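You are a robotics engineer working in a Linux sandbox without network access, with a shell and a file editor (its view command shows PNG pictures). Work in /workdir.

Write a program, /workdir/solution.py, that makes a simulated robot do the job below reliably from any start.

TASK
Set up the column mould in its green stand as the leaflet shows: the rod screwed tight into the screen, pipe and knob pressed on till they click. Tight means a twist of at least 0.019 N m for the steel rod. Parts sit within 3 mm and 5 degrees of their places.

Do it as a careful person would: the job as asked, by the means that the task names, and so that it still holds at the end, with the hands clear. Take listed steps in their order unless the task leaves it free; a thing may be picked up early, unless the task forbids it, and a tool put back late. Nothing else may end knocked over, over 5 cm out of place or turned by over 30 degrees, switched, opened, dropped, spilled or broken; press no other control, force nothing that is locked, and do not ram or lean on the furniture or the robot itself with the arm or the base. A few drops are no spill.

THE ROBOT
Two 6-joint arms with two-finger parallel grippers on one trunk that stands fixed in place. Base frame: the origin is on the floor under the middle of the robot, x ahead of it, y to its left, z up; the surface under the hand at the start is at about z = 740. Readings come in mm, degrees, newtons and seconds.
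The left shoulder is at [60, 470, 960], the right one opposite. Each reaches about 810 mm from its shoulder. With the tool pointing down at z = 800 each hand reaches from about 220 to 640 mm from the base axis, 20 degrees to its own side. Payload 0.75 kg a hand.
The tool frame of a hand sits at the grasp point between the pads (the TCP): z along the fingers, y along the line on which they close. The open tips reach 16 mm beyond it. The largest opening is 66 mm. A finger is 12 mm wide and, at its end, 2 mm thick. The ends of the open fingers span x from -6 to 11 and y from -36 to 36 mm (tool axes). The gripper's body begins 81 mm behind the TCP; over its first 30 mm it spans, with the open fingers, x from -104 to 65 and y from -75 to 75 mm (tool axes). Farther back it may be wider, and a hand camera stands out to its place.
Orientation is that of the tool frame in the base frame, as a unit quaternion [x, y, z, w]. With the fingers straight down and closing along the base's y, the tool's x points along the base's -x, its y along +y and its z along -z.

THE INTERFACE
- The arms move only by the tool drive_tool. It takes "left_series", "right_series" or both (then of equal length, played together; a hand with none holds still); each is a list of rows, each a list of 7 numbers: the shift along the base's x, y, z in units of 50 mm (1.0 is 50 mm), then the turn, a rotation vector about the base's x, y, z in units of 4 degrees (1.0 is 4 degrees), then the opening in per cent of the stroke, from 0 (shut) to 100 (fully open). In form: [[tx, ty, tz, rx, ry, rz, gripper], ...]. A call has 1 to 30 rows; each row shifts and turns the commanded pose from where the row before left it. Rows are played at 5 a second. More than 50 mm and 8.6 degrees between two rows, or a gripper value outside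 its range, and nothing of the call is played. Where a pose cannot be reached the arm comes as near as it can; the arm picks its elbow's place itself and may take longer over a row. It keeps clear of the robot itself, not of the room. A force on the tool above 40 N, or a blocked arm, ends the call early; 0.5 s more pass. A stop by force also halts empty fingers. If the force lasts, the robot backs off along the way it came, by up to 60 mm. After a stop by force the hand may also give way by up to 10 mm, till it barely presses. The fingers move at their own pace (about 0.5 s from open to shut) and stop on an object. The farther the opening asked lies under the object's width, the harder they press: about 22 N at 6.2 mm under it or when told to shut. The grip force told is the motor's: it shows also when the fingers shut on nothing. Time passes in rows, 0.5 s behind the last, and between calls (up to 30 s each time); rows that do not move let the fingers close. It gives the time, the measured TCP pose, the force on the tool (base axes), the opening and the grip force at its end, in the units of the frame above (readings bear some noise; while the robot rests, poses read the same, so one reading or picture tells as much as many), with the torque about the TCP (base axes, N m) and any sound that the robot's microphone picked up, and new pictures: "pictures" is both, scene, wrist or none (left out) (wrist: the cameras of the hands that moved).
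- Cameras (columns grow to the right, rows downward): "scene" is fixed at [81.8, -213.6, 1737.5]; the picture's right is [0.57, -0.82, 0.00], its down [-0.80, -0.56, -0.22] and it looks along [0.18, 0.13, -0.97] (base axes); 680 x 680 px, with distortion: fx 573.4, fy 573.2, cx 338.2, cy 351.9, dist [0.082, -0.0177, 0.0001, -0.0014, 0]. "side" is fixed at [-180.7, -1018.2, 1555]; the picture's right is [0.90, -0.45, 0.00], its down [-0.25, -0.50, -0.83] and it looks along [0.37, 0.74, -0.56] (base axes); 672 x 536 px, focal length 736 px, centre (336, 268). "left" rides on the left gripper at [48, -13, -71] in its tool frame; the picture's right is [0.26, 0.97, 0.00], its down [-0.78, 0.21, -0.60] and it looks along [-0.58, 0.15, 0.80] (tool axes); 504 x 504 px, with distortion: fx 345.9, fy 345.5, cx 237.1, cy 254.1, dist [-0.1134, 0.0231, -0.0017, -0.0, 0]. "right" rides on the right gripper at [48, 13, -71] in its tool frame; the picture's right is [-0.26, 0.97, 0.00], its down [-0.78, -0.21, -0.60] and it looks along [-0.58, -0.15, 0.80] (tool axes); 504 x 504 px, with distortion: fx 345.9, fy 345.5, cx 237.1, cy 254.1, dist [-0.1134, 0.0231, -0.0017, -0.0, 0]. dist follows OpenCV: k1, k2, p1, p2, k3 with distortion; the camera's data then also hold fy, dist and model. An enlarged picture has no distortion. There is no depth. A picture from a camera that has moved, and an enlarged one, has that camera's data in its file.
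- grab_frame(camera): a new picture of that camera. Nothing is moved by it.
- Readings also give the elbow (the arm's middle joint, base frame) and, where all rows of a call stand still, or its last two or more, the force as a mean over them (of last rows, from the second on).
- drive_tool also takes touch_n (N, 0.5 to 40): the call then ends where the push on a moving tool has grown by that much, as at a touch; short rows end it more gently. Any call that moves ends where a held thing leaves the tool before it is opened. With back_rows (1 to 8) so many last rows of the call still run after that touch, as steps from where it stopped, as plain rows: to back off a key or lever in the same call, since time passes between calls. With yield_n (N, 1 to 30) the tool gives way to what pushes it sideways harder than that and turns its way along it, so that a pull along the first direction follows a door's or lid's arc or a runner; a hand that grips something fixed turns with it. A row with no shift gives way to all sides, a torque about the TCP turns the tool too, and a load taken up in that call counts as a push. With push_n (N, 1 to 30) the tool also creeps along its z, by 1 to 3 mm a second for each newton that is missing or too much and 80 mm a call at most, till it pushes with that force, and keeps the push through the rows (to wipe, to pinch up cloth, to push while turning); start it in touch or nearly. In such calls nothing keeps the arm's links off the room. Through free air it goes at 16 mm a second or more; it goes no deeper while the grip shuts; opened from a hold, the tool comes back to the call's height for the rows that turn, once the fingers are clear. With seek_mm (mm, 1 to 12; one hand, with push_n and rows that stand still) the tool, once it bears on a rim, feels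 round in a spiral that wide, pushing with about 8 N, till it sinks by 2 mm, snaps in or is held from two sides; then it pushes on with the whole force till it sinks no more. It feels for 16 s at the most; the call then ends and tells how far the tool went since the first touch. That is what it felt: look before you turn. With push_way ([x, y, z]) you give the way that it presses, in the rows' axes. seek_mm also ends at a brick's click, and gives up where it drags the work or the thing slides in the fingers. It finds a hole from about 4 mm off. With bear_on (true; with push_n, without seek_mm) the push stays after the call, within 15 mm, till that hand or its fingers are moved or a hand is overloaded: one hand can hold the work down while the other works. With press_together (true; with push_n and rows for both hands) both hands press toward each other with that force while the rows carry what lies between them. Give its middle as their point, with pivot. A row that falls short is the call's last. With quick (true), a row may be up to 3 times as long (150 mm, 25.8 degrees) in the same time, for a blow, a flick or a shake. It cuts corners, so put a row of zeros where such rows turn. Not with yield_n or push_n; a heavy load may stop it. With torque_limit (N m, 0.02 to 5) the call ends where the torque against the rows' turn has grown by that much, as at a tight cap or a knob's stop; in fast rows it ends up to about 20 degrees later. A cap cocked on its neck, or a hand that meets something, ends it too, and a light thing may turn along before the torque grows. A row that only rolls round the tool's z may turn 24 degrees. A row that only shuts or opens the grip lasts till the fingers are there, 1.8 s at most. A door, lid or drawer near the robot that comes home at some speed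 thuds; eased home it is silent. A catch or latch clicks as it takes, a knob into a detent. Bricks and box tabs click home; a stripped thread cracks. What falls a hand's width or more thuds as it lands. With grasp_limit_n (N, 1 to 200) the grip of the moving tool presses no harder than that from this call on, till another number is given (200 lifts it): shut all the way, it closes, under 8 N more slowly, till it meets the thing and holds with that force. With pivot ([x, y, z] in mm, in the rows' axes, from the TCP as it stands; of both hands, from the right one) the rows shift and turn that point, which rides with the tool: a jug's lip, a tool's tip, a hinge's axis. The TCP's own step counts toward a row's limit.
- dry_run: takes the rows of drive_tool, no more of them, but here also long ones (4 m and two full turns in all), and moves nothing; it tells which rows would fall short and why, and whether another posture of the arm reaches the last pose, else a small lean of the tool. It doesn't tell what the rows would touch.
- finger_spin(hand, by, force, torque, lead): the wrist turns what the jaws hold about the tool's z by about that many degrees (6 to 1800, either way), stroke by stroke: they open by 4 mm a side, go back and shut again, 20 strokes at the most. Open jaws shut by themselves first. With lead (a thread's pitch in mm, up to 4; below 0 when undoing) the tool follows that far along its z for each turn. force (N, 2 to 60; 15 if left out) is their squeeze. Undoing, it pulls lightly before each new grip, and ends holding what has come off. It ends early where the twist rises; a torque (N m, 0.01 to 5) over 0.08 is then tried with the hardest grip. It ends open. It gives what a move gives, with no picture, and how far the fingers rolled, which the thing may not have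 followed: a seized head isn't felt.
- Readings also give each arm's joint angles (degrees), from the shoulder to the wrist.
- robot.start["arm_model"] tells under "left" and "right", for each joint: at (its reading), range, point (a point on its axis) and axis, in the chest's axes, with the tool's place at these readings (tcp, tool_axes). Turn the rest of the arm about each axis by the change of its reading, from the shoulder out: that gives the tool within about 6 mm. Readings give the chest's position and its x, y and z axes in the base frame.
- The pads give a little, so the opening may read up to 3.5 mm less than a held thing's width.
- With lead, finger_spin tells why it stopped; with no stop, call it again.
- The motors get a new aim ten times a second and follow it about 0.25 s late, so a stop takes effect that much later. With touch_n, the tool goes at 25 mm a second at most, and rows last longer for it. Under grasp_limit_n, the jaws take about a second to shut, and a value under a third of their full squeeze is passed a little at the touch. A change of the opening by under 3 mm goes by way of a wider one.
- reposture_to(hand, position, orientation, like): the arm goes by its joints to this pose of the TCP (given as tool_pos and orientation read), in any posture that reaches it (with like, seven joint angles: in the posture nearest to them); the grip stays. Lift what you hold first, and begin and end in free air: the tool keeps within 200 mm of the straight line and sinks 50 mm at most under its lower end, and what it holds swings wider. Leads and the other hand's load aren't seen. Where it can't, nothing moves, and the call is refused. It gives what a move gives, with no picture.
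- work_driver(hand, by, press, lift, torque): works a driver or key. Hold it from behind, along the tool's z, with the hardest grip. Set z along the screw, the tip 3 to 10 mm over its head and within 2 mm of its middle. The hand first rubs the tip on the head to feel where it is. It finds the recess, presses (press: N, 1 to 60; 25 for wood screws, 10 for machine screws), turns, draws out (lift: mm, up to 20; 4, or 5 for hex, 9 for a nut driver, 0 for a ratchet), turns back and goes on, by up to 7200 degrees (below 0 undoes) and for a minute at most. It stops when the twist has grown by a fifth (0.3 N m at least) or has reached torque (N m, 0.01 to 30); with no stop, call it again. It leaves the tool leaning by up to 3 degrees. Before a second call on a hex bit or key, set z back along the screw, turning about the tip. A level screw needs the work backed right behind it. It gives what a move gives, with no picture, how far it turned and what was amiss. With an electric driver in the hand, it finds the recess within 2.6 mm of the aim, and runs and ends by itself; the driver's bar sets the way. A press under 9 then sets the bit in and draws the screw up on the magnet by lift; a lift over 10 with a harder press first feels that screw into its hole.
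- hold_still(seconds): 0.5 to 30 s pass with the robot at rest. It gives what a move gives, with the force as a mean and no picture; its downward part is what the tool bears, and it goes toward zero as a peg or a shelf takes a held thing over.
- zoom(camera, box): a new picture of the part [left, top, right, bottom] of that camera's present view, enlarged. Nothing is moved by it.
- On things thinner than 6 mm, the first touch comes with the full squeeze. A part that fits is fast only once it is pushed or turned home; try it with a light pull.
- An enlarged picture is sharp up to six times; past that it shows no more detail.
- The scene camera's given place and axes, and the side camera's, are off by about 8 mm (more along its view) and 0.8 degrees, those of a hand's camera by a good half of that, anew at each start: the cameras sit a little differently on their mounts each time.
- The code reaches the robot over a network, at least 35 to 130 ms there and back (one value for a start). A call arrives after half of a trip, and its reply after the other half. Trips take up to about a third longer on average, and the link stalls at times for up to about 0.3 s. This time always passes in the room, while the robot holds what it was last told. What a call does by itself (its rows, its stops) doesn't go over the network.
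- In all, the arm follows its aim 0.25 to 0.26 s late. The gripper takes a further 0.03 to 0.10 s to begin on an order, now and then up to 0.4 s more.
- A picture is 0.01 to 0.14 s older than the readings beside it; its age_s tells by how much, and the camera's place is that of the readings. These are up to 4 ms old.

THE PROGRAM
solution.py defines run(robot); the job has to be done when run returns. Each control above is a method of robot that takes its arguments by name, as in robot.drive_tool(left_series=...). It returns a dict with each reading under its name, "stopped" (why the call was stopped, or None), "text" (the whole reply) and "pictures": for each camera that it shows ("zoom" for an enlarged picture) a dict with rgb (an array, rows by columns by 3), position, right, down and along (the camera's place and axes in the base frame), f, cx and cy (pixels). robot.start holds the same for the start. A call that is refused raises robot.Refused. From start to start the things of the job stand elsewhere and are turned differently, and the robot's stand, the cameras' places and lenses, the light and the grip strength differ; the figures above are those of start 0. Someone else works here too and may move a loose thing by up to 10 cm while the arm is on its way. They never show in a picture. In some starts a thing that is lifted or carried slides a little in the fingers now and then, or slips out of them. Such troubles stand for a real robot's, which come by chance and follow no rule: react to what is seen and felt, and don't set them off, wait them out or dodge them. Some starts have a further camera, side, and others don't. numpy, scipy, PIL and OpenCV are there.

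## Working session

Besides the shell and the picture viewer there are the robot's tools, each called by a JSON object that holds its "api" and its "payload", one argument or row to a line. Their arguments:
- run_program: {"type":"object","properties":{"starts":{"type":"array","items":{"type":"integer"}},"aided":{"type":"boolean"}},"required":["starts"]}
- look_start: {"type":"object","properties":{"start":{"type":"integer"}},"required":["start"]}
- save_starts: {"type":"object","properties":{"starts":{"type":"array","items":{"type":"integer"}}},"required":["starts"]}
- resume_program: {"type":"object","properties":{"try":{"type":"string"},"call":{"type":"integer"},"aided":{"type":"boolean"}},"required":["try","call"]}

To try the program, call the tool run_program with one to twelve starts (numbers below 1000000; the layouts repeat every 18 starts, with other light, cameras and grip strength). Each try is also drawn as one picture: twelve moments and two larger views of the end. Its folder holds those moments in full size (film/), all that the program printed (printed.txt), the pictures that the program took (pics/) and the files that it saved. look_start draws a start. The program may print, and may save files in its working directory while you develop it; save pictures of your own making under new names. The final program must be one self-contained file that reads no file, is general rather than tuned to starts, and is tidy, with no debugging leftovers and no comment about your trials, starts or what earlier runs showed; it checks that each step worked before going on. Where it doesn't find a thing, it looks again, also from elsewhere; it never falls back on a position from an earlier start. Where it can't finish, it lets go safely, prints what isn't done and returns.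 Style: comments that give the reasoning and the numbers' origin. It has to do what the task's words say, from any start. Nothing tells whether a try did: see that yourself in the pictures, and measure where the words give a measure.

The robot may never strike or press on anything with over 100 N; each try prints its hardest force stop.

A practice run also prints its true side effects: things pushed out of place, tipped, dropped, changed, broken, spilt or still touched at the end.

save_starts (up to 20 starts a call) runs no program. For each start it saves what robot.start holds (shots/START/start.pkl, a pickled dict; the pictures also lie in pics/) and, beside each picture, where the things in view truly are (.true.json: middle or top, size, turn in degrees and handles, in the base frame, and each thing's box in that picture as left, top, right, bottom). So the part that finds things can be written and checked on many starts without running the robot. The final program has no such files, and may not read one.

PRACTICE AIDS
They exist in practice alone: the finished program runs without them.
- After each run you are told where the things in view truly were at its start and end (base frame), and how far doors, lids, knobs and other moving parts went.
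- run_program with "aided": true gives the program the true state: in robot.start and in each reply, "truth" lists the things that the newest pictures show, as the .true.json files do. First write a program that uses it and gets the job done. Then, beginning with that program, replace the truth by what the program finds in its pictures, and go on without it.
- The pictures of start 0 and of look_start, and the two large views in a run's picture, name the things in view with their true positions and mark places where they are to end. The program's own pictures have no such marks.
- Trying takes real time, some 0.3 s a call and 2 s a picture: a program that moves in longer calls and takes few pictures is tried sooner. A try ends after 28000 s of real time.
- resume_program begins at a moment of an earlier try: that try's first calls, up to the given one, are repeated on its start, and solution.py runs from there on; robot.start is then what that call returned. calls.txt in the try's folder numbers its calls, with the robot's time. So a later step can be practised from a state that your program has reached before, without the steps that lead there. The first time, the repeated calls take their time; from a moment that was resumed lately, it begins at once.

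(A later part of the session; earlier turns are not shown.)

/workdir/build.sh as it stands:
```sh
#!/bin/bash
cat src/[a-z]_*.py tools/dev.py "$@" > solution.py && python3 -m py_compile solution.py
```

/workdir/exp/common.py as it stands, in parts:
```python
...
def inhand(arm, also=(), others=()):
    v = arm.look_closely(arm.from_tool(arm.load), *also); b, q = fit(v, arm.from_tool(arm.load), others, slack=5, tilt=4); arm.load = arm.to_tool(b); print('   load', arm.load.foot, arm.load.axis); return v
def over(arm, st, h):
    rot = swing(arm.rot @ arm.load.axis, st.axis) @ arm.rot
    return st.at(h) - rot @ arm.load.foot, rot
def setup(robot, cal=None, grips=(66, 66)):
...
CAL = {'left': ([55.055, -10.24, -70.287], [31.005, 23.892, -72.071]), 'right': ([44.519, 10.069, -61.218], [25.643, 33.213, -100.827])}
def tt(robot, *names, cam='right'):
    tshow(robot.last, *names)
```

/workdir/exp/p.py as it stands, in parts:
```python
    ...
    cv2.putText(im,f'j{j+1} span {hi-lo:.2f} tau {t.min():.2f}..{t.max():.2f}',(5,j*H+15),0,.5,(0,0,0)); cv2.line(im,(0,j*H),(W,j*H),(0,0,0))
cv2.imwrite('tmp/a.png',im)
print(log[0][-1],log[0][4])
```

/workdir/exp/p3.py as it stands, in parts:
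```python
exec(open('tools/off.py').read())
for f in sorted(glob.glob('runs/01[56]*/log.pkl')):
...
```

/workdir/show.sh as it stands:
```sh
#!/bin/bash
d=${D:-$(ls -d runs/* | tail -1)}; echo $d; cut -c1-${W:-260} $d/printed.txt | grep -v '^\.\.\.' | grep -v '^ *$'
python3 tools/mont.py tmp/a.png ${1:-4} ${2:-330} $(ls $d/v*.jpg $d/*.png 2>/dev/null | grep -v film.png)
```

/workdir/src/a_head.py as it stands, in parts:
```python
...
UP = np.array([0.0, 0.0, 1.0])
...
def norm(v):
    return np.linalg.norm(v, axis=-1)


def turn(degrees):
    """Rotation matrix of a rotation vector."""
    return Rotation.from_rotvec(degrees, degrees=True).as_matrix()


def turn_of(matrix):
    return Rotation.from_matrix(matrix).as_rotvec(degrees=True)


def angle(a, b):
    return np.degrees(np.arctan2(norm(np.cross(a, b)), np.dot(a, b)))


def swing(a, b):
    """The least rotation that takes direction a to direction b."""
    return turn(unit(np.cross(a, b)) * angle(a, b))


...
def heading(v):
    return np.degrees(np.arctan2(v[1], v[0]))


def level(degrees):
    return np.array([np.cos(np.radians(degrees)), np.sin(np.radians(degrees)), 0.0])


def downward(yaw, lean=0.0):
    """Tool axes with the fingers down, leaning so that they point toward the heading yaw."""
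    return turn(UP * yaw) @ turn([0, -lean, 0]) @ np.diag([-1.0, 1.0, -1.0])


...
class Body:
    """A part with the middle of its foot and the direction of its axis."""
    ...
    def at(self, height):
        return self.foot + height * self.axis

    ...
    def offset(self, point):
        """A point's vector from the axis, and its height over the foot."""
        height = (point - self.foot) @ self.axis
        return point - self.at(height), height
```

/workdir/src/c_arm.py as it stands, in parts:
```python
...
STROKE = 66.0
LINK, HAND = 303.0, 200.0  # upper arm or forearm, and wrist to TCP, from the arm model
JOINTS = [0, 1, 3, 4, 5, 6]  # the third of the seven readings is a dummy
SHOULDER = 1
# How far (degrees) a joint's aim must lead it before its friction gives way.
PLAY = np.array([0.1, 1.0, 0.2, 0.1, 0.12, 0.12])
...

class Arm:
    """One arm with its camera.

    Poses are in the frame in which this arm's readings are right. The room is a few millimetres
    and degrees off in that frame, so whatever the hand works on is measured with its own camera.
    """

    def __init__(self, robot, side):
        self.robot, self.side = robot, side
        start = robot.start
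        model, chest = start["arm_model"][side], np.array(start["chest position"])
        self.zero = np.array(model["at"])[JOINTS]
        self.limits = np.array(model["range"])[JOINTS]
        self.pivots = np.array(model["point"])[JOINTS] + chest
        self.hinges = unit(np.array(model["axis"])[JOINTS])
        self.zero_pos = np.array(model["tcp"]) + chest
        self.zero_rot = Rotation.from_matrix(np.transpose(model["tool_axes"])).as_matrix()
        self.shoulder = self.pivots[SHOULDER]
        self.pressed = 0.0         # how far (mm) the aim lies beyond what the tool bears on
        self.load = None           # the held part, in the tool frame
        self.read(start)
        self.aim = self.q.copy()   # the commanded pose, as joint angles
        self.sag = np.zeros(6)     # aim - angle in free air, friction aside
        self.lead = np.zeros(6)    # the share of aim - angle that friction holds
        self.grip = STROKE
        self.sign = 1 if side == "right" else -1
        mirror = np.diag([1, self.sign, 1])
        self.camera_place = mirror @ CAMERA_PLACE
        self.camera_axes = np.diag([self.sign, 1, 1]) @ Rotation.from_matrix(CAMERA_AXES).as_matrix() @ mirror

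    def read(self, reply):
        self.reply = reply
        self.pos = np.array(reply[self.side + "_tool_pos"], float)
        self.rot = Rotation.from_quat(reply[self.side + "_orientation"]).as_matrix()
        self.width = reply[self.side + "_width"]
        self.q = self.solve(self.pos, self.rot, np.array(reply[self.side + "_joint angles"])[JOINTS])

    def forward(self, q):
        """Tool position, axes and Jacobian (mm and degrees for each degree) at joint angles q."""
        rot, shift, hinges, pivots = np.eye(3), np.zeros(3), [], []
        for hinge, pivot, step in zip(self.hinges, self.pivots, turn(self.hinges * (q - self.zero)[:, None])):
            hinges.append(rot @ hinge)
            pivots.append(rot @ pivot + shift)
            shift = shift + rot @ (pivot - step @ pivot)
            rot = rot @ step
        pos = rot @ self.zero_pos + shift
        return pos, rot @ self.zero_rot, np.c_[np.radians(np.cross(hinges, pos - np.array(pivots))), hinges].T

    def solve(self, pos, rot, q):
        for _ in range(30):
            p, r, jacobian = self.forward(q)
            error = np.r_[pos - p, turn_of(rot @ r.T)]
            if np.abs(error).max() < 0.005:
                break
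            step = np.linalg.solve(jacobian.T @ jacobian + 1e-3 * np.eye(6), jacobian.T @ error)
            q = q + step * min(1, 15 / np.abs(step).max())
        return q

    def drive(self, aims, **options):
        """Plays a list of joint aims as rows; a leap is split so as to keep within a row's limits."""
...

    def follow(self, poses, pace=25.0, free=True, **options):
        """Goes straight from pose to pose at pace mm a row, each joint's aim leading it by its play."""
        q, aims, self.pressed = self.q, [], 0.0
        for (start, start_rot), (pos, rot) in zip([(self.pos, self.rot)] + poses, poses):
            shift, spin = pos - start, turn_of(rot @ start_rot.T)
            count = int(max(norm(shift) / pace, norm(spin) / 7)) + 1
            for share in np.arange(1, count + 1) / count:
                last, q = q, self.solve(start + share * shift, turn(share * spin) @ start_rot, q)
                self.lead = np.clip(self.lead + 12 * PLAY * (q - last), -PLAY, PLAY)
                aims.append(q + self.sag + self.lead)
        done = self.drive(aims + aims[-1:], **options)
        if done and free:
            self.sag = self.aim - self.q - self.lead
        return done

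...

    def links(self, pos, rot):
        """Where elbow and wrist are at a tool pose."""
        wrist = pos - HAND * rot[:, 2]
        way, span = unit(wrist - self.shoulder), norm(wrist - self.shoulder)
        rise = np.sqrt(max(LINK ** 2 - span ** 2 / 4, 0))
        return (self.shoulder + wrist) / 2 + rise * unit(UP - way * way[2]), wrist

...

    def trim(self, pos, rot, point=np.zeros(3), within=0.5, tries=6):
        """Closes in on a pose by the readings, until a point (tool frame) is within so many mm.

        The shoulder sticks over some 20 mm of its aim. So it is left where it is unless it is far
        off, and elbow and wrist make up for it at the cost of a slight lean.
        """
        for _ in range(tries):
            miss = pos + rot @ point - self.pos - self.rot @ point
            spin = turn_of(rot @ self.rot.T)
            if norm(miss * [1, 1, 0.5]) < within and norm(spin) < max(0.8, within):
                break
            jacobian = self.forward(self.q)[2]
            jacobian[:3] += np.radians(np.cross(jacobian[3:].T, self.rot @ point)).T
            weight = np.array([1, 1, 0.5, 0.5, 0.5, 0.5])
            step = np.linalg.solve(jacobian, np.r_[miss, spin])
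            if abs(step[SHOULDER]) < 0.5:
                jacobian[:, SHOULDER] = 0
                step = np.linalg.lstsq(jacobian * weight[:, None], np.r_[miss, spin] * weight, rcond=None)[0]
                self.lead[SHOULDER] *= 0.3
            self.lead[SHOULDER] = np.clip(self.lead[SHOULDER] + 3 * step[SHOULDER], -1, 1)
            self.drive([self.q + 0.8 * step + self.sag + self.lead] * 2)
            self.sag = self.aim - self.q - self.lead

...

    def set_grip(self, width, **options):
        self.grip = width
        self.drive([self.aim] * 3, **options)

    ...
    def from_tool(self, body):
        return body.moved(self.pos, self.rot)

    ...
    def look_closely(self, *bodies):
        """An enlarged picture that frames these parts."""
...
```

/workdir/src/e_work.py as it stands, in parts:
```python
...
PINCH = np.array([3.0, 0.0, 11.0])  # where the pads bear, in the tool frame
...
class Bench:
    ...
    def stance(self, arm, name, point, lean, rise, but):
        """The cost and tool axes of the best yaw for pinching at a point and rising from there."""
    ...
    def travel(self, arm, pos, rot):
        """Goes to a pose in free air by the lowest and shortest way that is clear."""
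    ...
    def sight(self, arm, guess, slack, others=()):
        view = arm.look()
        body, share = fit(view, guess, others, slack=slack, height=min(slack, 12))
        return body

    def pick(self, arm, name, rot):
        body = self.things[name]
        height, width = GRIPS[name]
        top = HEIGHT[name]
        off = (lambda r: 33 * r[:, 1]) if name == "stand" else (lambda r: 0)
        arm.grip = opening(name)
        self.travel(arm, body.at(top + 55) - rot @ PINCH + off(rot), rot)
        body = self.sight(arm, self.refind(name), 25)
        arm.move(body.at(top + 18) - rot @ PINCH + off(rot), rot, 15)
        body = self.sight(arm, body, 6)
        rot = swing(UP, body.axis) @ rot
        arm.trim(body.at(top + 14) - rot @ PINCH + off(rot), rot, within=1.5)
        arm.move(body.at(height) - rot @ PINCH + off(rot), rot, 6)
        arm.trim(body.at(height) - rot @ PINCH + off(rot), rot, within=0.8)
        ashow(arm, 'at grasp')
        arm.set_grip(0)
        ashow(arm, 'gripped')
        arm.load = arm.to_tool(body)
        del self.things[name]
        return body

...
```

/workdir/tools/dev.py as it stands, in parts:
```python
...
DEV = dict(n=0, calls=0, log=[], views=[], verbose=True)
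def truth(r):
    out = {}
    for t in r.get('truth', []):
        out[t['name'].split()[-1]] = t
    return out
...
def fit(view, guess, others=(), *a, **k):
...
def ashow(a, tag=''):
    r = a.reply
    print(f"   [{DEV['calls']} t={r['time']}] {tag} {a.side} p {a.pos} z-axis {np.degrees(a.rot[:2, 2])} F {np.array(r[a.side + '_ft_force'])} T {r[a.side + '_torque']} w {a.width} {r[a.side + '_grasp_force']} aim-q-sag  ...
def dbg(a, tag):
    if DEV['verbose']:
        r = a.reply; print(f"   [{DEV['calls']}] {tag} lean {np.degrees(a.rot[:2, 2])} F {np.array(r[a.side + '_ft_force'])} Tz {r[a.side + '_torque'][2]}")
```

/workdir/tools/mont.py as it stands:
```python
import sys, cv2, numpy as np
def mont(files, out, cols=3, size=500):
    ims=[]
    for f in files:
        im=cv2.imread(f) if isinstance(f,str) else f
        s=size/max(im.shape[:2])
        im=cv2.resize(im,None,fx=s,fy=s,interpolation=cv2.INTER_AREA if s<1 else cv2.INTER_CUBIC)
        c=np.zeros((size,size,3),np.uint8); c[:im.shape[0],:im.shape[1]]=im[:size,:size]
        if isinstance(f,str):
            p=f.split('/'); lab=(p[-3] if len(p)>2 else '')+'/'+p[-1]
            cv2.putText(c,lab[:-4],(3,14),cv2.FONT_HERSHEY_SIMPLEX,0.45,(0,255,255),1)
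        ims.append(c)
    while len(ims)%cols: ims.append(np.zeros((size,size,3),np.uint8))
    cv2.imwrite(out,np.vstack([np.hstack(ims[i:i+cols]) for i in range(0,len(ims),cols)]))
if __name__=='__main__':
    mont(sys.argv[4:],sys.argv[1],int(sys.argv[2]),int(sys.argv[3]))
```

{"api": "run_program", "payload": {
  "starts": [15],
  "aided": true
}}

```text
start 15: the program ran to its end; ended at 88 s after 33 calls; force stops 0; side effects: none; picture: runs/022_start15/film.png
truly, at the start (base frame, mm): iron stand middle [364.0, -25.0, 752.0], turned -90.0 degrees; end cup middle [326.0, 93.0, 753.0], turned 173.0 degrees; flower screen middle [326.0, -186.0, 751.0], turned 174.0 degrees; rod guide middle [331.0, -308.0, 750.0], turned 101.0 degrees; pouring collar middle [440.0, 206.0, 760.0], turned 81.0 degrees; steel rod middle [418.0, -165.0, 843.0], turned -90.0 degrees; mould pipe middle [273.0, 345.0, 795.0], turned -169.0 degrees; pull knob middle [509.0, -87.0, 751.0], turned -145.0 degrees; rod holder middle [418.0, -165.0, 764.0], turned -90.0 degrees; column mould leaflet middle [691.0, 96.0, 873.0], turned -81.0 degrees
truly, at the end (base frame, mm): iron stand middle [364.0, -25.0, 752.0], turned -90.0 degrees; end cup middle [326.0, 93.0, 753.0], turned 173.0 degrees; flower screen middle [326.0, -186.0, 751.0], turned 174.0 degrees; rod guide middle [331.0, -308.0, 750.0], turned 101.0 degrees; pouring collar middle [440.0, 206.0, 760.0], turned 81.0 degrees; steel rod middle [418.0, -165.0, 843.0], turned -90.0 degrees; mould pipe middle [273.0, 345.0, 795.0], turned -169.0 degrees; pull knob middle [509.0, -87.0, 751.0], turned -145.0 degrees; rod holder middle [418.0, -165.0, 764.0], turned -90.0 degrees
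................................................................................................................................................................................................................................................................................................................................................................................................................................................................................................................................................................................................................................................................................................................................................................................................................................................................................................................................................................................................................................................................................................................................................................................................................................................................................................................................................................................................................................................................................................................................................................................................................................................................................................................................................................................................................................................................................................................................................................................................................................................................................................................................................................................................................................................................................................................................................................................................................................................................................................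...................................................................................................
```

```bash
cd /workdir && for d in $(ls -d runs/* | tail -1); do echo $d; grep -v '^\.\.\.' $d/printed.txt | cut -c1-200; done
```

```text
runs/022_start15
a q [-0.  9. 81.  1. 91. -0.] aim-q [ 0.21  0.23  0.43 -0.86 -0.65 -0.04] [ 460.6 -468.9 1048. ] [-0.91  0.92] [-14.1, 1.2, -7.2]
roll q [  -0.   10.   79.    0.   94. -134.] aim-q [ 0.   -1.36  2.49  0.03 -3.21 -0.64] [ 461.2 -470.6 1047.7] [-3.08  0.06] [-11.1, -1.5, -4.4]
roll q [ -1.  10.  80.   1.  92. -46.] aim-q [ 0.46 -1.34  2.11 -1.18 -2.12  1.02] [ 463.7 -469.6 1045.8] [-2.28  1.28] [9.8, -1.0, 6.6]
roll q [-0. 10. 81.  0. 91. 45.] aim-q [ 0.1  -1.25  0.64 -0.21 -0.23  0.07] [ 465.  -470.4 1038.7] [-1.76  0.24] [18.7, -1.8, 5.6]
roll q [  1.  10.  81.  -1.  92. 135.] aim-q [-0.63 -1.16  0.87  1.2  -1.31 -0.03] [ 461.9 -470.3 1040.6] [-2.6  -1.21] [-4.4, -0.4, -6.6]
E [-0.65 -0.65 -0.12]
0 q [ 0. 10. 80. -1. 92.  0.] aim-q [-0.08 -1.17  1.28 -0.31 -1.58 -0.49] [ 462.4 -468.8 1042.6] [-2.41 -0.57] [-5.2, -0.2, -4.1]
roll q [   0.   10.   80.   -1.   92. -134.] aim-q [-0.1  -1.16  1.63 -0.   -2.18 -0.81] [ 461.5 -469.8 1044.6] [-2.72 -0.85] [-1.6, -1.0, -1.3]
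roll q [  0.  10.  80.  -0.  92. -45.] aim-q [-0.02 -1.16  1.74 -0.4  -2.18  0.23] [ 461.9 -468.9 1045.1] [-2.55 -0.45] [-1.0, -0.1, 0.3]
roll q [ 0. 10. 80. -1. 92. 45.] aim-q [ 0.02 -1.15  1.71 -0.28 -1.73  0.17] [ 463.4 -469.6 1045. ] [-2.11 -0.62] [0.6, -0.3, 0.4]
roll q [  0.  10.  80.  -1.  92. 135.] aim-q [-0.11 -1.14  1.71  0.12 -1.75  0.03] [ 463.3 -470.1 1045.1] [-2.18 -1.04] [-3.3, -0.6, -3.5]
E [-0.32 -0.06  0.05]
0 q [ 1. 10. 80. -1. 92.  1.] aim-q [-0.07 -1.22  1.82  0.   -1.92 -0.6 ] [ 463.2 -469.9 1045.1] [-2.06 -1.14] [3.0, 0.0, 2.2]
   [13 drive_tool t=40.2] stopped=stopped in row 1 (right hand): the force on the tool changed by as much as was asked; the commanded pose now lies on the row's line, as far along as the tool got ["st
touch q [ 1. 10. 80. -1. 92.  0.] aim-q [0. 0. 0. 0. 0. 0.] [ 463.2 -470.5 1044.9] [-2.18 -1.26] [-5.9, -0.2, -3.8]
after q [ 1. 10. 80. -1. 92.  0.] aim-q [-0.07  0.    0.02  0.12 -0.02  0.16] [ 463.2 -470.4 1045. ] [-2.17 -1.38] [-0.9, -0.9, 0.2]
roll q [   0.   11.   78.   -0.   95. -135.] aim-q [ 0.44 -0.88  1.75 -0.93 -2.44  0.42] [ 462.  -470.4 1048. ] [-3.83 -0.29] [-13.4, -0.2, -6.5]
roll q [  0.  11.  79.  -0.  93. -46.] aim-q [ 0.48 -0.85  1.04 -1.08 -0.92  1.16] [ 464.8 -470.1 1044.3] [-2.93 -0.13] [10.8, -0.4, 5.7]
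roll q [ 1. 11. 80. -2. 92. 44.] aim-q [-0.4  -0.77  0.03  0.83 -0.05  0.67] [ 464.3 -470.6 1039.7] [-2.96 -2.15] [0.6, 0.9, -3.7]
roll q [  1.  11.  78.  -2.  94. 135.] aim-q [-0.7  -0.89  1.64  1.04 -2.37  0.38] [ 462.  -469.3 1047.5] [-3.83 -2.39] [-10.9, 0.1, -4.9]
E [-0.05 -1.   -0.7 ]
0 q [ 1. 11. 78. -2. 94.  1.] aim-q [-0.12 -0.59  1.04 -0.07 -1.05 -0.65] [ 464.  -469.4 1046.2] [-3.43 -1.95] [-4.8, 0.7, -2.3]
roll q [   1.   11.   78.   -2.   95. -134.] aim-q [ 0.06 -0.51  1.09 -0.42 -1.66 -0.67] [ 461.9 -469.5 1047.1] [-4.   -1.57] [-12.9, -0.3, -6.1]
roll q [  1.  11.  78.  -2.  94. -45.] aim-q [ 0.07 -0.63  1.29 -0.25 -1.3   0.25] [ 464.  -470.1 1047.2] [-3.5  -1.73] [4.4, -0.4, 3.0]
roll q [ 1. 11. 78. -2. 94. 45.] aim-q [-0.18 -0.58  1.15  0.37 -1.2  -0.27] [ 463.9 -470.5 1046.9] [-3.46 -2.42] [8.2, -0.9, 6.4]
roll q [  1.  11.  78.  -2.  95. 135.] aim-q [-0.19 -0.6   1.16  0.34 -1.62 -0.24] [ 462.5 -470.4 1046.9] [-3.95 -2.41] [-9.9, -1.3, -4.5]
E [ 0.02 -0.4   0.19]
0 q [ 1. 11. 78. -2. 95.  1.] aim-q [-0.11 -0.42  1.02 -0.   -1.48 -0.74] [ 462.2 -469.7 1047.4] [-4.  -2.3] [-6.2, -0.3, -2.3]
(420, 90) q [-5. 12. 76. -1. 93. -5.] aim-q [-0.19 -0.05  0.63 -0.04 -1.79 -0.3 ] [ 476.3 -506.1 1049.2] [-1.03 -0.69] [-15.5, 2.2, -5.4]
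(500, 90) q [ -5.  32.  45.  -0. 103.  -5.] aim-q [-0.29 -0.98  1.81 -0.03 -1.92 -0.28] [ 561.  -512.9 1048. ] [-0.11 -0.  ] [-26.1, 2.3, -11.0]
(420, 90) q [-5. 11. 77. -0. 91. -5.] aim-q [-0.41 -2.22  1.72  0.26 -1.83 -0.25] [ 476.6 -506.5 1053.1] [ 0.57 -0.34] [18.9, -0.2, 6.3]
(300, 90) q [ -5. -12. 104.  -0.  87.  -5.] aim-q [-0.38 -1.41  1.64  0.29 -1.63 -0.34] [ 357.8 -496.2 1053.9] [ 0.92 -0.12] [11.9, -0.4, 5.3]
(300, 30) q [ -5. -10. 115.   0.  75.  -5.] aim-q [-0.17  0.73  1.1   0.09 -1.6  -0.25] [ 356.2 -496.1  988.1] [-0.34  0.23] [1.9, -0.1, 6.6]
(420, 30) q [-5. 13. 88.  0. 80. -5.] aim-q [ 0.09  0.44 -0.08 -0.29 -0.87 -0.07] [ 476.7 -506.4  983.9] [-0.57  0.23] [-15.6, 0.8, -4.5]
(540, 30) q [-5. 43. 38. -0. 99. -5.] aim-q [ 0.1  -0.74  1.56 -0.02 -1.77 -0.13] [ 599.6 -518.1  987.5] [-0.46 -0.23] [-28.8, 3.1, -8.6]
(500, 30) q [-5. 29. 61. -0. 90. -5.] aim-q [-0.06 -2.59  1.67  0.41 -1.85 -0.38] [ 557.5 -512.9  989.9] [ 0.   -0.23] [24.9, -3.0, 4.6]
(420, 30) q [-5. 12. 87.  0. 80. -5.] aim-q [-0.29 -1.81  1.19  0.25 -1.71 -0.49] [ 476.4 -505.4  993.3] [0.46 0.11] [17.3, -1.4, 2.8]
```

```bash
cd /workdir && cat > exp/p4.py <<'EOF'
exec(open('tools/off.py').read())
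class Rb: start=pickle.load(open('shots/15/start.pkl','rb'))
R=Arm(Rb,'right')
log=pickle.load(open('runs/015_start15/log.pkl','rb'))
A,Q,T=(np.array([l[i] for l in log]) for i in (1,2,3))
TT=[]
for q,t in zip(Q,T):
    p,r,J=R.forward(q); M=np.vstack([np.degrees(J[:3])/1000,J[3:]]); w=np.linalg.solve(M.T,t)
    Jw=M[:3]+np.cross(J[3:].T,-0.2*r[:,2]).T
    TT.append(np.r_[Jw[:,:3].T@w[:3],J[3:,3:].T@w[3:]])
T=-np.array(TT)
W,H=1500,170
im=np.full((6*H,W,3),255,np.uint8)
x=np.linspace(10,W-10,len(A))
for j in range(6):
    a=A[:,j]-Q[:,j]; t=T[:,j]
    for y,c in (((t-t.min())/np.ptp(t),(0,160,0)),((a-a.min())/np.ptp(a),(255,0,0))):
        pts=np.c_[x,j*H+H-8-y*(H-16)].astype(np.int32); cv2.polylines(im,[pts],False,c,1,cv2.LINE_AA)
    cv2.putText(im,f'j{j+1} lag span {np.ptp(a):.2f} tau {t.min():.2f}..{t.max():.2f} k {np.polyfit(a,t,1)[0]:.2f} r {np.corrcoef(a,t)[0,1]:.2f}',(5,j*H+15),0,.5,(0,0,0)); cv2.line(im,(0,j*H),(W,j*H),(0,0,0))
cv2.imwrite('tmp/a.png',im)
EOF
python3 exp/p4.py
```

```text
(no output)
```

View /workdir/tmp/a.png

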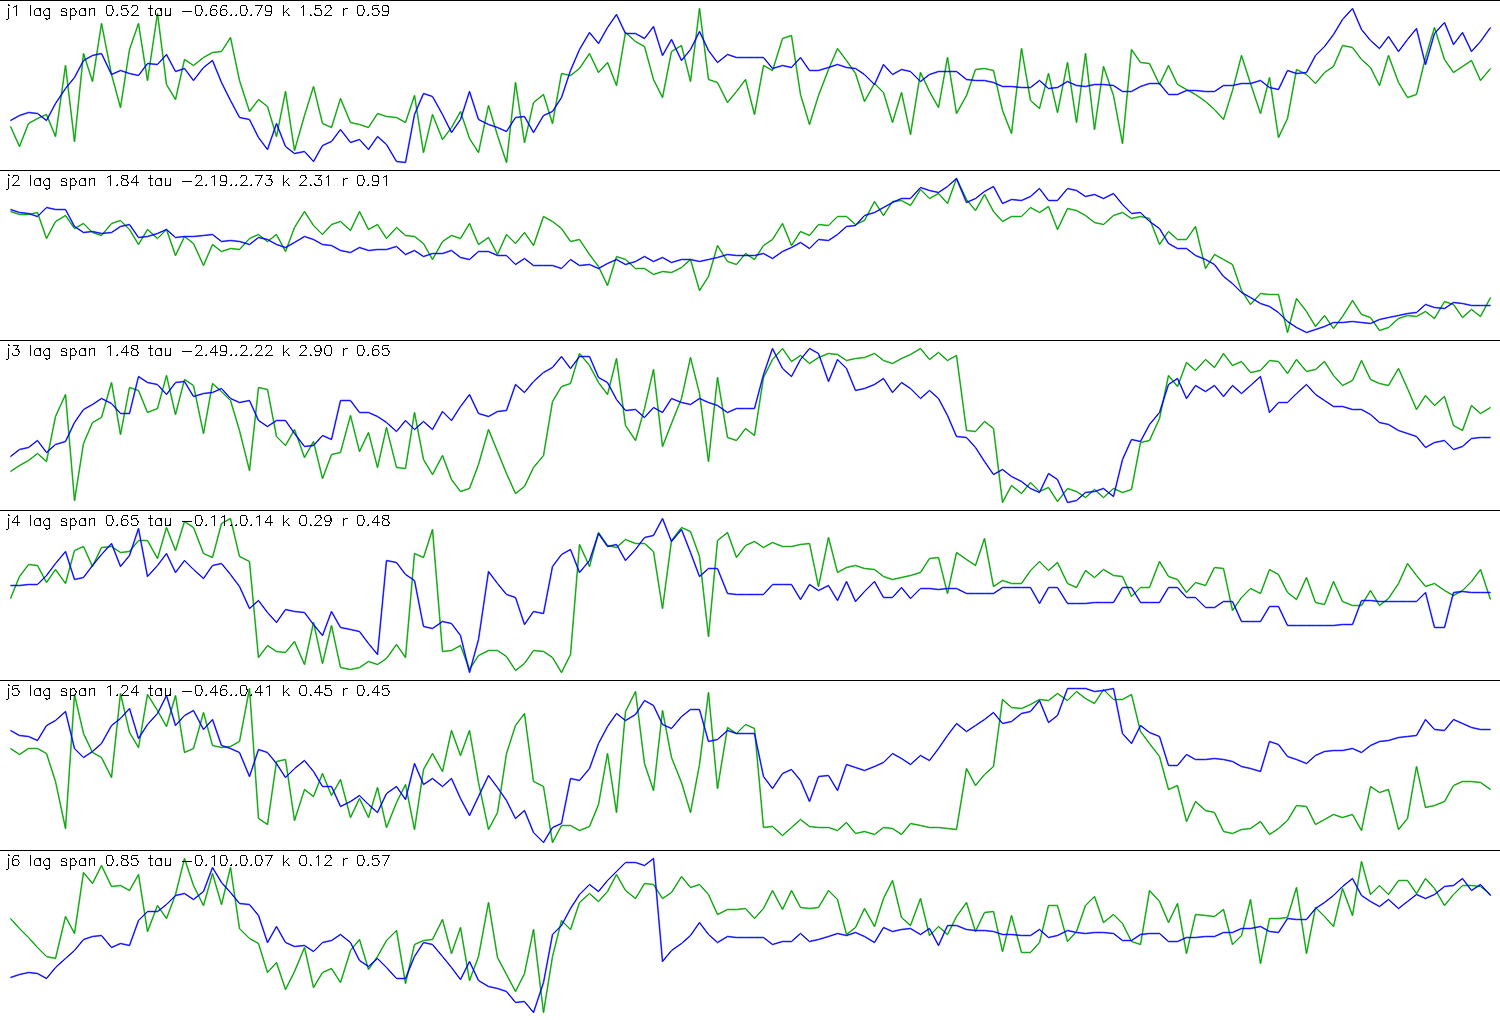

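```bash
cd /workdir && python3 - <<'EOF'
s=open('src/c_arm.py').read()
def cut(s,a,b,new): return s[:s.index(a)]+new+s[s.index(b):]
s=cut(s,"# How far (degrees) a joint's aim","\n\nclass Arm",'''# Measured by creeping each joint to and fro: how far (degrees) its aim must lead it before
# friction gives way, and its motor's torque (N m) for each degree of lead.
PLAY = np.array([0.13, 1.0, 0.22, 0.1, 0.14, 0.12])
STIFFNESS = np.array([4.0, 2.3, 10.0, 1.2, 2.8, 0.6])
''')
s=cut(s,"        self.pressed = 0.0 ","        self.grip = STROKE",'''        self.aim = np.zeros(6)  # the commanded pose, as joint angles
        self.read(start)
        self.rebase(self.q)
        self.load = None        # the held part, in the tool frame
''')
s=cut(s,"    def read(self","    def forward(",'''    def read(self, reply):
        self.reply = reply
        self.pos = np.array(reply[self.side + "_tool_pos"], float)
        self.rot = Rotation.from_quat(reply[self.side + "_orientation"]).as_matrix()
        self.width = reply[self.side + "_width"]
        self.q = self.solve(self.pos, self.rot, np.array(reply[self.side + "_joint angles"])[JOINTS])
        # The force reading stands for the first three motors' torques (as if it acted at the wrist),
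        # the torque reading for the last three. That tells how far each motor's aim leads its joint.
        jacobian = self.jacobian([0, 0, -HAND])
        self.lead = -np.r_[reply[self.side + "_ft_force"] @ np.degrees(jacobian[:3, :3]) / 1000,
                           reply[self.side + "_torque"] @ jacobian[3:, 3:]] / STIFFNESS
        self.sag = self.aim - self.q - self.lead

    def rebase(self, aim):
        """Corrects the record of the commanded pose."""
        self.aim, self.sag = aim, self.sag + aim - self.aim

''')
s=s.replace("    def solve(self",'''    def jacobian(self, point):
        """The present Jacobian of a point that rides with the tool."""
        jacobian = self.forward(self.q)[2]
        jacobian[:3] += np.radians(np.cross(jacobian[3:].T, self.rot @ point)).T
        return jacobian

    def push(self):
        """The least force (N) with which the tool presses down: the shoulder's, less its friction."""
        return 1000 * (STIFFNESS * (self.lead - PLAY))[SHOULDER] / norm((self.pos - self.shoulder)[:2])

    def solve(self''')
s=s.replace("                self.lead = np.zeros(6)\n                self.aim = self.q\n","                self.rebase(self.q)\n")
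s=cut(s,"    def follow(self","    def links(",'''    def follow(self, poses, pace=25.0):
        """Goes straight from pose to pose at pace mm a row, each joint's aim leading it by its play."""
        q, lead, aims = self.q, self.lead, []
        for (start, start_rot), (pos, rot) in zip([(self.pos, self.rot)] + poses, poses):
            shift, spin = pos - start, turn_of(rot @ start_rot.T)
            count = int(max(norm(shift) / pace, norm(spin) / 7)) + 1
            for share in np.arange(1, count + 1) / count:
                last, q = q, self.solve(start + share * shift, turn(share * spin) @ start_rot, q)
                lead = np.clip(lead + 4 * PLAY * (q - last), -PLAY, PLAY)
                aims.append(q + self.sag + lead)
        return self.drive(aims + aims[-1:])

    def move(self, pos, rot=None, pace=25.0):
        return self.follow([(pos, self.rot if rot is None else rot)], pace)

''')
s=cut(s,"    def trim(self","    def set_grip(",'''    def nudge(self, held, line, down=0.0, press=0.0, roll=0.0, aside=0.0):
        """One small step that steers a body (tool frame) toward another's axis by the readings.

        It also goes down (mm), presses harder (N) and rolls clockwise (degrees). Each call scatters
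        by some 0.4 mm and tilts come late and by jumps, so only a share of the error is taken out.
        """
        body = self.from_tool(held)
        foot = body.foot - 0.5 * (line.offset(body.foot)[0] - aside) - down * line.axis
        rot = turn(-roll * line.axis) @ turn(0.25 * turn_of(swing(body.axis, line.axis))) @ self.rot
        step = self.solve(foot - rot @ held.foot, rot, self.q) - self.q
        step[:3] -= (press * np.degrees(line.axis @ self.jacobian(held.foot)[:3]) / 1000 / STIFFNESS)[:3]
        return self.drive(list(self.aim + np.linspace(0, step, 2 + int(abs(roll) / 8))[1:]))

    def feed(self, held, line, height, force, step=2.0, search=0.0):
        """Lowers a body (tool frame) along another's axis, circling by the search radius (mm).

        Ends at that height over the other's foot (True), or pressing with that force (False).
        """
        now, gone = line.offset(self.from_tool(held).foot)[1], step * (self.push() < 1)
        for i in range(90):
            if now < height + 0.5 or (self.push() > force and gone < 0.25 * step):
                break
            # What the tool fell short by in the last step is asked for as force: 0.5 N a mm.
            ahead = min(step, now - height)
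            gone = min(gone, ahead)
            press = 0.5 * (ahead - gone) * (self.push() < force)
            if not self.nudge(held, line, gone, press, aside=search * level(100 * i)):
                break
            last, now = now, line.offset(self.from_tool(held).foot)[1]
            gone = np.clip(0.4 * gone + 0.6 * (last - now), 0, step)
            dbg(self, f'feed miss {line.offset(self.from_tool(held).foot)[0][:2]} h {now:.1f} push {self.push():.1f}')
        return now < height + 0.5

    def roll_to(self, degrees):
        """Turns the last joint alone."""
        aim = np.r_[self.aim[:5], degrees]
        return self.drive(list(np.linspace(self.aim, aim, 2 + int(abs(degrees - self.aim[5]) / 8.3))[1:]))

    def true_roll(self):
        """Makes the tool roll without wobble.

        The commanded pose is never told, and the record of it is a degree or so askew. In the tool's
        frame that error stays the same all the way round, while the sag averages out.
        """
        for way in (1, -1):
            errors = []
            for degrees in (-135, -45, 45, 135):
                self.roll_to(way * degrees)
                pos, rot, _ = self.forward(self.aim)
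                errors.append(turn_of(rot.T @ self.rot))
            self.rebase(self.solve(pos, rot @ turn(np.mean(errors, 0)), self.aim))

''')
open('src/c_arm.py','w').write(s)
s=open('src/e_work.py').read()
s=cut(s,"        arm.trim(body.at(top + 14)","        ashow(arm, 'at grasp')",'''        jaws = Body(name, PINCH - rot.T @ (off(rot) + height * body.axis), rot.T @ body.axis)
        arm.move(body.at(top + 8) - rot @ PINCH + off(rot), rot, 6)
        arm.feed(jaws, body, 0, 3, step=4)
''').replace("body.at(top + 18)","body.at(top + 22)")
s=s.replace("        body = self.sight(arm, body, 6)\n","        body, share = fit(arm.look_closely(body), body, slack=6)\n")
open('src/e_work.py','w').write(s)
EOF
cat > exp/t2.py <<'EOF'
def run(robot):
    robot, B, L, R = setup(robot, CAL)
    R.true_roll()
    c, rot = B.stance(R, 'rod', B.things['rod'].at(155), 0, 50, ['rod'])
    PINCH[0] = 1
    b = B.pick(R, 'rod', rot)
    R.move(R.pos + b.axis * 50, pace=6); inhand(R)
    sc = Body('screen', np.array([362, -28, 756.]), UP); rot = downward(heading(sc.foot - R.shoulder) - 155)
    B.travel(R, sc.at(70) - rot @ R.load.foot, rot)
    R.move(sc.at(50) - rot @ R.load.foot - 14 * rot[:, 0], rot, 8)
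    cup = Body('cup', sc.at(-4), UP)
    v = inhand(R, [cup]); sc, q = fit(v, sc, [cup, R.from_tool(R.load)], slack=14)
    v = R.look_closely(cup); cup, q = fit(v, Body('cup', sc.at(-4), sc.axis), [sc, R.from_tool(R.load)], slack=6); sc, q = fit(v, sc, [cup, R.from_tool(R.load)])
    p, rot = over(R, sc, 36); R.move(p, rot, 5)
    R.feed(R.load, sc, 10, 3); tt(robot, 'rod', 'screen')
    def st():
        r = R.reply; T = truth(robot.last); h = R.from_tool(R.load); print(DEV['calls'], 'roll', R.q[5].round(0), *cup.offset(h.foot)[0][:2].round(1), cup.offset(h.foot)[1].round(1), 'tilt', angle(h.axis, cup.axis).round(1), 'push', R.push().round(1), r['right_ft_force'], r['right_torque'][2], R.width, *[(T[n]['centre'], T[n]['yaw'], T[n]['tilt']) for n in ('rod', 'screen')], T['cup']['yaw'])
    DEV['verbose'] = False
    for i in range(6):
        while R.q[5] < 125:
            R.nudge(R.load, cup, press=0.6 * (4 - R.push()), roll=39); st()
        R.move(R.pos); R.set_grip(18); R.roll_to(-155); R.nudge(R.load, cup); R.nudge(R.load, cup); st(); R.set_grip(0)
        inhand(R); R.feed(R.load, cup, 10, 3); print()
        if R.width < 3: break
    print('.' * 3000)
EOF
./build.sh exp/common.py exp/t2.py
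```

```text
(no output)
```

{"api": "resume_program", "payload": {
  "try": "012_start15",
  "call": 62,
  "aided": true
}}

```text
start 15: the program ran to its end; ended at 285 s after 128 calls; force stops 0; side effects: none; picture: runs/023_start15/film.png
truly, at the start (base frame, mm): iron stand middle [364.0, -25.0, 752.0], turned -90.0 degrees; end cup middle [326.0, 93.0, 753.0], turned 173.0 degrees; flower screen middle [326.0, -186.0, 751.0], turned 174.0 degrees; rod guide middle [331.0, -308.0, 750.0], turned 101.0 degrees; pouring collar middle [440.0, 206.0, 760.0], turned 81.0 degrees; steel rod middle [418.0, -165.0, 843.0], turned -90.0 degrees; mould pipe middle [273.0, 345.0, 795.0], turned -169.0 degrees; pull knob middle [509.0, -87.0, 751.0], turned -145.0 degrees; rod holder middle [418.0, -165.0, 764.0], turned -90.0 degrees; column mould leaflet middle [691.0, 96.0, 873.0], turned -81.0 degrees
truly, at the end (base frame, mm): iron stand middle [364.0, -25.0, 752.0], turned -90.0 degrees; end cup middle [363.0, -25.0, 767.0], turned -161.0 degrees; flower screen middle [356.0, -29.0, 790.0], turned 28.0 degrees; rod guide middle [331.0, -308.0, 750.0], turned 101.0 degrees; pouring collar middle [440.0, 206.0, 760.0], turned 81.0 degrees; steel rod middle [275.0, -71.0, 766.0], turned -69.0 degrees; mould pipe middle [273.0, 345.0, 795.0], turned -169.0 degrees; pull knob middle [509.0, -87.0, 751.0], turned -145.0 degrees; rod holder middle [418.0, -166.0, 764.0], turned -90.0 degrees; column mould leaflet middle [691.0, 96.0, 873.0], turned -81.0 degrees
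................................................................................................................................................................................................................................................................................................................................................................................................................................................................................................................................................................................................................................................................................................................................................................................................................................................................................................................................................................................................................................................................................................................................................................................................................................................................................................................................................................................................................................................................................................................................................................................................................................................................................................................................................................................................................................................................................................................................................................................................................................................................................................................................................................................................................................................................................................................................................................................................................................................................................................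...................................................................................................
```

```bash
cd /workdir && W=200 ./show.sh 6 250 | sed 's/\.0\b//g; s/,//g'
```

```text
runs/023_start15
['stand' 'cup' 'screen' 'rod' 'pipe' 'guide' 'collar' 'knob' 'holder']
   v0013 fit rod [ 418.95 -169.76  750.74] tilt [-0.04  0.41] q 0.82 moved [ 0.95 -4.76 -5.26]
   v0015 fit rod [ 420.23 -168.67  753.75] tilt [-0.36  0.14] q 0.72 moved [1.28 1.09 3.01]
   [17] feed miss [-0.48  1.  ] h 25 push -0.5 lean [0.36 0.01] F [1.6 1.7 5.3] Tz -0.03
   [18] feed miss [-1.21  0.41] h 21 push -0.2 lean [0.36 0.01] F [2.  2.2 5.9] Tz -0.03
   [19] feed miss [-0.85  0.9 ] h 16.4 push -1.1 lean [ 0.25 -0.03] F [2.5 2.2 5. ] Tz -0.02
   [20] feed miss [0.05 1.24] h 12.8 push -0.1 lean [0.47 0.05] F [2.8 2.4 6.2] Tz -0.02
   [21] feed miss [0.02 0.73] h 9.2 push 0 lean [0.36 0.01] F [2.5 2.6 6.2] Tz -0.06
   [22] feed miss [-0.01  0.54] h 4.2 push -0.1 lean [0.36 0.01] F [2.5 2.2 6. ] Tz -0.02
   [23] feed miss [ 0.8  -1.16] h 0.5 push -0 lean [ 0.55 -0.16] F [3.4 2.4 6.3] Tz -0.01
   [24] feed miss [ 0.5  -1.78] h -0.3 push -0.1 lean [ 0.48 -0.31] F [2.  1.3 5.6] Tz 0.04
   [24 t=127] at grasp right p [ 420.1 -168.9  919.5] z-axis [ 0.48 -0.31] F [2.  1.3 5.6] T [-0.15 0.36 0.04] w 34.2 0.1 aim-q-sag [ 0.03  0.98  0.18 -0.08 -0.13  0.07]
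   [25 t=128.4] gripped right p [ 419.7 -168.7  918.7] z-axis [ 0.37 -0.35] F [-7.  -6.4  0.3] T [0.28 -0.31 0.03] w 6.8 32.8 aim-q-sag [ 0.04  0.71 -0.07 -0.    0.15  0.04]
   v0027 fit rod [ 416.23 -172.35  795.17] tilt [1.09 1.09] q 0.97 moved [-0.66 -1.15  0.  ]
   load [  0.99   0.7  164.97] [-0.01 -0.01 -1.  ]
   v0030 fit rod [358.   -42.74 801.12] tilt [-0.27 -0.44] q 0.95 moved [-0.56 -0.2   0.08]
   load [  0.7    0.18 164.88] [-0.01 -0.   -1.  ]
   v0030 fit screen [359.85 -31.51 757.44] tilt [0.62 0.29] q 1.00 moved [-2.15 -3.51  1.44]
   v0031 fit cup [361.51 -33.74 753.3 ] tilt [0.84 0.67] q 0.96 moved [ 1.71 -2.21 -0.14]
   v0031 fit screen [359.76 -31.48 756.53] tilt [0.78 0.78] q 1.00 moved [-0.08  0.02 -0.91]
   [33] feed miss [-0.63 -2.79] h 29 push -1.4 lean [-1.55 -2.07] F [-15.3 -21.9  -6.5] Tz 0.01
   [34] feed miss [0.36 0.57] h 28.2 push -2.3 lean [-1.35 -1.6 ] F [3.5 4.7 4. ] Tz 0.06
   [35] feed miss [-0.28 -0.39] h 23.5 push -4.2 lean [-1.53 -1.74] F [ 7.1 11.3  4.6] Tz 0.02
   [36] feed miss [-0.78 -1.12] h 21 push -1.5 lean [-1.54 -1.9 ] F [7.5 7.7 6.3] Tz 0.03
   [37] feed miss [0.73 1.06] h 20.8 push 0.2 lean [-1.01 -1.46] F [13.7 19.2 12.3] Tz 0.04
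   [38] feed miss [0.73 1.34] h 20.5 push 0.5 lean [-0.91 -1.22] F [13.9 18.6 12.5] Tz 0.03
   [39] feed miss [0.63 1.37] h 20.3 push 0.8 lean [-0.74 -1.08] F [5.9 8.7 8.6] Tz -0.03
   [40] feed miss [0.22 1.52] h 20.3 push 2.8 lean [-0.81 -0.99] F [13.5 18.6 14.8] Tz -0.02
   [41] feed miss [-0.51  2.22] h 20.3 push 3.7 lean [-0.96 -0.81] F [ 3.2  5.5 10.1] Tz -0.05
   TRUE rod [360 -22 867] z[779 954] tilt 0 yaw 130; screen [360 -23 768] z[757 780] tilt 0 yaw -134
47 roll -156 -1.1 -0.3 21.5 tilt 0.6 push -2.7 [-11 -15.4 -4.7] 0.02 17.8 ([360 -23 867] 130 0) ([360 -23 769] -134 0) -160
   load [  0.19  -1.67 166.66] [-0.01  0.01 -1.  ]
55 roll -118 0.1 1.5 18.4 tilt 0.4 push 6.3 [11.2 18.2 17.6] 0.04 7.1 ([364 -26 866] 92 1) ([364 -25 768] -135 1) -160
56 roll -79 1.6 0.2 18.6 tilt 0.6 push 1.4 [8.6 14.3 11.2] 0.04 7.1 ([364 -28 866] 53 1) ([364 -26 769] -135 1) -160
57 roll -40 2.2 -1.5 18.5 tilt 0.5 push 3 [9.9 14.4 13.1] 0.06 7.1 ([363 -28 866] 14 1) ([364 -27 769] -136 1) -160
58 roll -0 1.5 -2.6 18.4 tilt 0.6 push 5.1 [8.2 11 13.9] 0.04 7.1 ([363 -28 866] -26 1) ([364 -27 769] -136 1) -160
59 roll 39 1.1 -1.3 17.8 tilt 0.5 push 5.3 [10.3 13.1 15.1] 0.05 7.1 ([363 -27 866] -64 0) ([363 -27 768] -136 0) -160
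60 roll 78 0.4 -1.4 17.7 tilt 0.4 push 3.2 [3.3 5.3 9.5] 0.01 7.1 ([363 -27 866] -103 0) ([363 -27 768] -136 0) -161
61 roll 117 -0.4 -0.8 18 tilt 0.4 push 3.3 [-3.5 -6.7 5.1] 0.01 7.1 ([363 -27 866] -142 0) ([363 -27 769] -137 0) -161
62 roll 156 -1.8 -0.4 17.8 tilt 0.2 push 3.2 [-5.8 -9.8 3.7] 0.02 7.1 ([362 -27 866] 179 0) ([363 -27 769] -137 0) -161
68 roll -155 -2.3 0.1 16.7 tilt 0.2 push -1.5 [-15.1 -19.2 -5.2] -0.03 18.1 ([362 -27 866] 178 0) ([362 -27 769] -137 0) -161
   load [  0.49   0.08 161.13] [-0.01 -0.   -1.  ]
72 roll -118 1.1 0.5 22.4 tilt 0.3 push 1.7 [-4.1 -6.5 3.4] 0.03 6.8 ([365 -26 866] 140 1) ([363 -26 769] -139 1) -161
73 roll -79 1.4 1.9 21.8 tilt 0.2 push 3 [2.9 4.9 9.1] -0.01 6.8 ([365 -26 866] 101 1) ([364 -26 769] -139 1) -161
74 roll -40 2.1 1.4 21.7 tilt 0.2 push 4.3 [2.3 3.9 10.1] 0.04 6.8 ([364 -27 865] 63 1) ([364 -26 769] -140 1) -161
75 roll -0 1.4 0.3 21.4 tilt 0.2 push 3.1 [11.4 16.7 14] 0.03 6.8 ([363 -28 865] 24 1) ([364 -26 769] -140 1) -161
76 roll 39 0.6 -1.7 21.5 tilt 0.1 push 4.5 [4.4 5 11] 0.03 6.8 ([362 -28 866] -15 1) ([363 -27 769] -140 1) -161
77 roll 78 -0.8 -2 21.5 tilt 0.1 push 5.3 [-6.9 -10.6 5.4] 0.08 6.8 ([361 -28 865] -54 1) ([363 -27 769] -141 1) -161
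78 roll 118 -1.1 -1.6 21.6 tilt 0.3 push 2.5 [0 -0.1 6.7] 0.03 6.8 ([361 -27 865] -93 1) ([362 -28 769] -143 1) -161
79 roll 156 -0.7 -0.6 21.2 tilt 0.2 push 3.5 [1.4 2.5 8.6] 0.06 6.8 ([362 -27 865] -131 1) ([362 -28 769] -144 1) -161
85 roll -156 0.2 -0.2 21.3 tilt 0.4 push -1.8 [0.2 1 2.8] -0.03 18 ([362 -27 865] -132 0) ([362 -27 769] -144 0) -161
   load [ -0.41   0.7  160.57] [-0.02 -0.01 -1.  ]
91 roll -118 1.2 2.2 21.4 tilt 0.3 push 4 [12.6 17.8 15.3] 0.02 6.8 ([364 -26 865] -170 1) ([362 -26 769] -145 1) -161
92 roll -79 1.6 1.7 21 tilt 0.2 push 2.9 [7.9 11.4 11.7] 0.02 6.7 ([364 -26 865] 151 1) ([363 -26 769] -146 1) -161
93 roll -39 0.5 1 21 tilt 0.1 push 4 [11.8 17.5 15.3] 0.07 6.7 ([363 -27 865] 112 1) ([363 -26 768] -146 1) -161
94 roll 0 0.9 0.6 20.8 tilt 0.1 push 2.4 [8.2 11.1 11.3] 0.06 6.7 ([362 -27 865] 73 1) ([363 -26 769] -146 1) -161
95 roll 40 -1.4 -2.4 20.8 tilt 0.4 push 4.3 [-11.5 -17.5 1.7] 0.03 6.7 ([361 -28 865] 35 1) ([363 -27 769] -147 1) -161
96 roll 79 -1 -1 21.1 tilt 0.1 push 3.3 [-6.9 -11.8 3.1] 0.02 6.7 ([361 -27 865] -4 1) ([362 -27 769] -148 1) -161
97 roll 118 -1.1 -0.5 20.6 tilt 0.1 push 4.4 [-12.1 -18.6 1.5] 0.05 6.7 ([361 -26 864] -43 1) ([362 -27 769] -148 1) -162
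98 roll 156 -0.3 -0.6 20.7 tilt 0.1 push 4.9 [-14 -19.8 1.3] 0.04 6.7 ([362 -26 864] -82 1) ([362 -27 769] -149 1) -162
104 roll -155 -0.9 0.2 20 tilt 0.6 push -3 [1.1 2.3 2.1] -0.09 17.5 ([362 -27 865] -82 0) ([362 -27 769] -149 0) -162
   load [ -1.01   0.25 159.18] [-0.04 -0.   -1.  ]
110 roll -118 1.3 1.5 21.2 tilt 0.4 push 1.8 [3.5 5.4 8.1] 0.03 5.8 ([363 -26 864] -123 1) ([362 -26 769] -151 1) -162
111 roll -80 1.2 0.7 20.6 tilt 0.4 push 3.3 [11.7 18 14.5] 0.08 5.8 ([363 -26 864] -162 1) ([362 -25 769] -152 1) -162
112 roll -40 1 0.2 20.6 tilt 0.1 push 3.7 [0.7 2.4 8.9] 0.04 5.8 ([363 -28 864] 159 1) ([362 -25 769] -153 1) -162
113 roll 0 0.9 -0.2 20.3 tilt 0.2 push 2.9 [7.8 11.7 11.9] 0.06 5.8 ([362 -27 864] 120 1) ([363 -25 769] -154 1) -162
114 roll 40 -0.9 -2.1 20 tilt 0.2 push 3.4 [-10.7 -16.5 1.3] 0.05 5.7 ([361 -28 864] 81 1) ([362 -27 769] -155 1) -162
115 roll 80 -0.4 -1.8 20 tilt 0 push 4.5 [-9.8 -14.7 3.1] 0.04 5.7 ([361 -28 864] 42 1) ([362 -28 769] -155 1) -162
116 roll 118 -0.9 -0.8 20.4 tilt 0.4 push 4.1 [-12.4 -19.1 1.1] 0.05 5.7 ([362 -26 864] 3 1) ([362 -27 769] -156 1) -162
117 roll 156 -0.4 0.2 20.3 tilt 0.1 push 5.1 [-14.9 -20.9 1.2] 0.09 5.7 ([362 -26 863] -35 1) ([362 -27 769] -157 1) -162
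123 roll -156 -0.9 -0 19.4 tilt 0.8 push -3.8 [-0.8 0.7 0.5] -0.02 18 ([361 -27 864] -36 0) ([361 -27 769] -157 0) -162
   [124 drive_tool t=282.7] stopped=stopped in row 3 (right hand): the held thing left the tool; the commanded pose is now the measured one ['stopped in row 3 (right hand): the held thing left the too
   load [ -8.8    0.34 157.81] [ 0.01 -0.   -1.  ]
```

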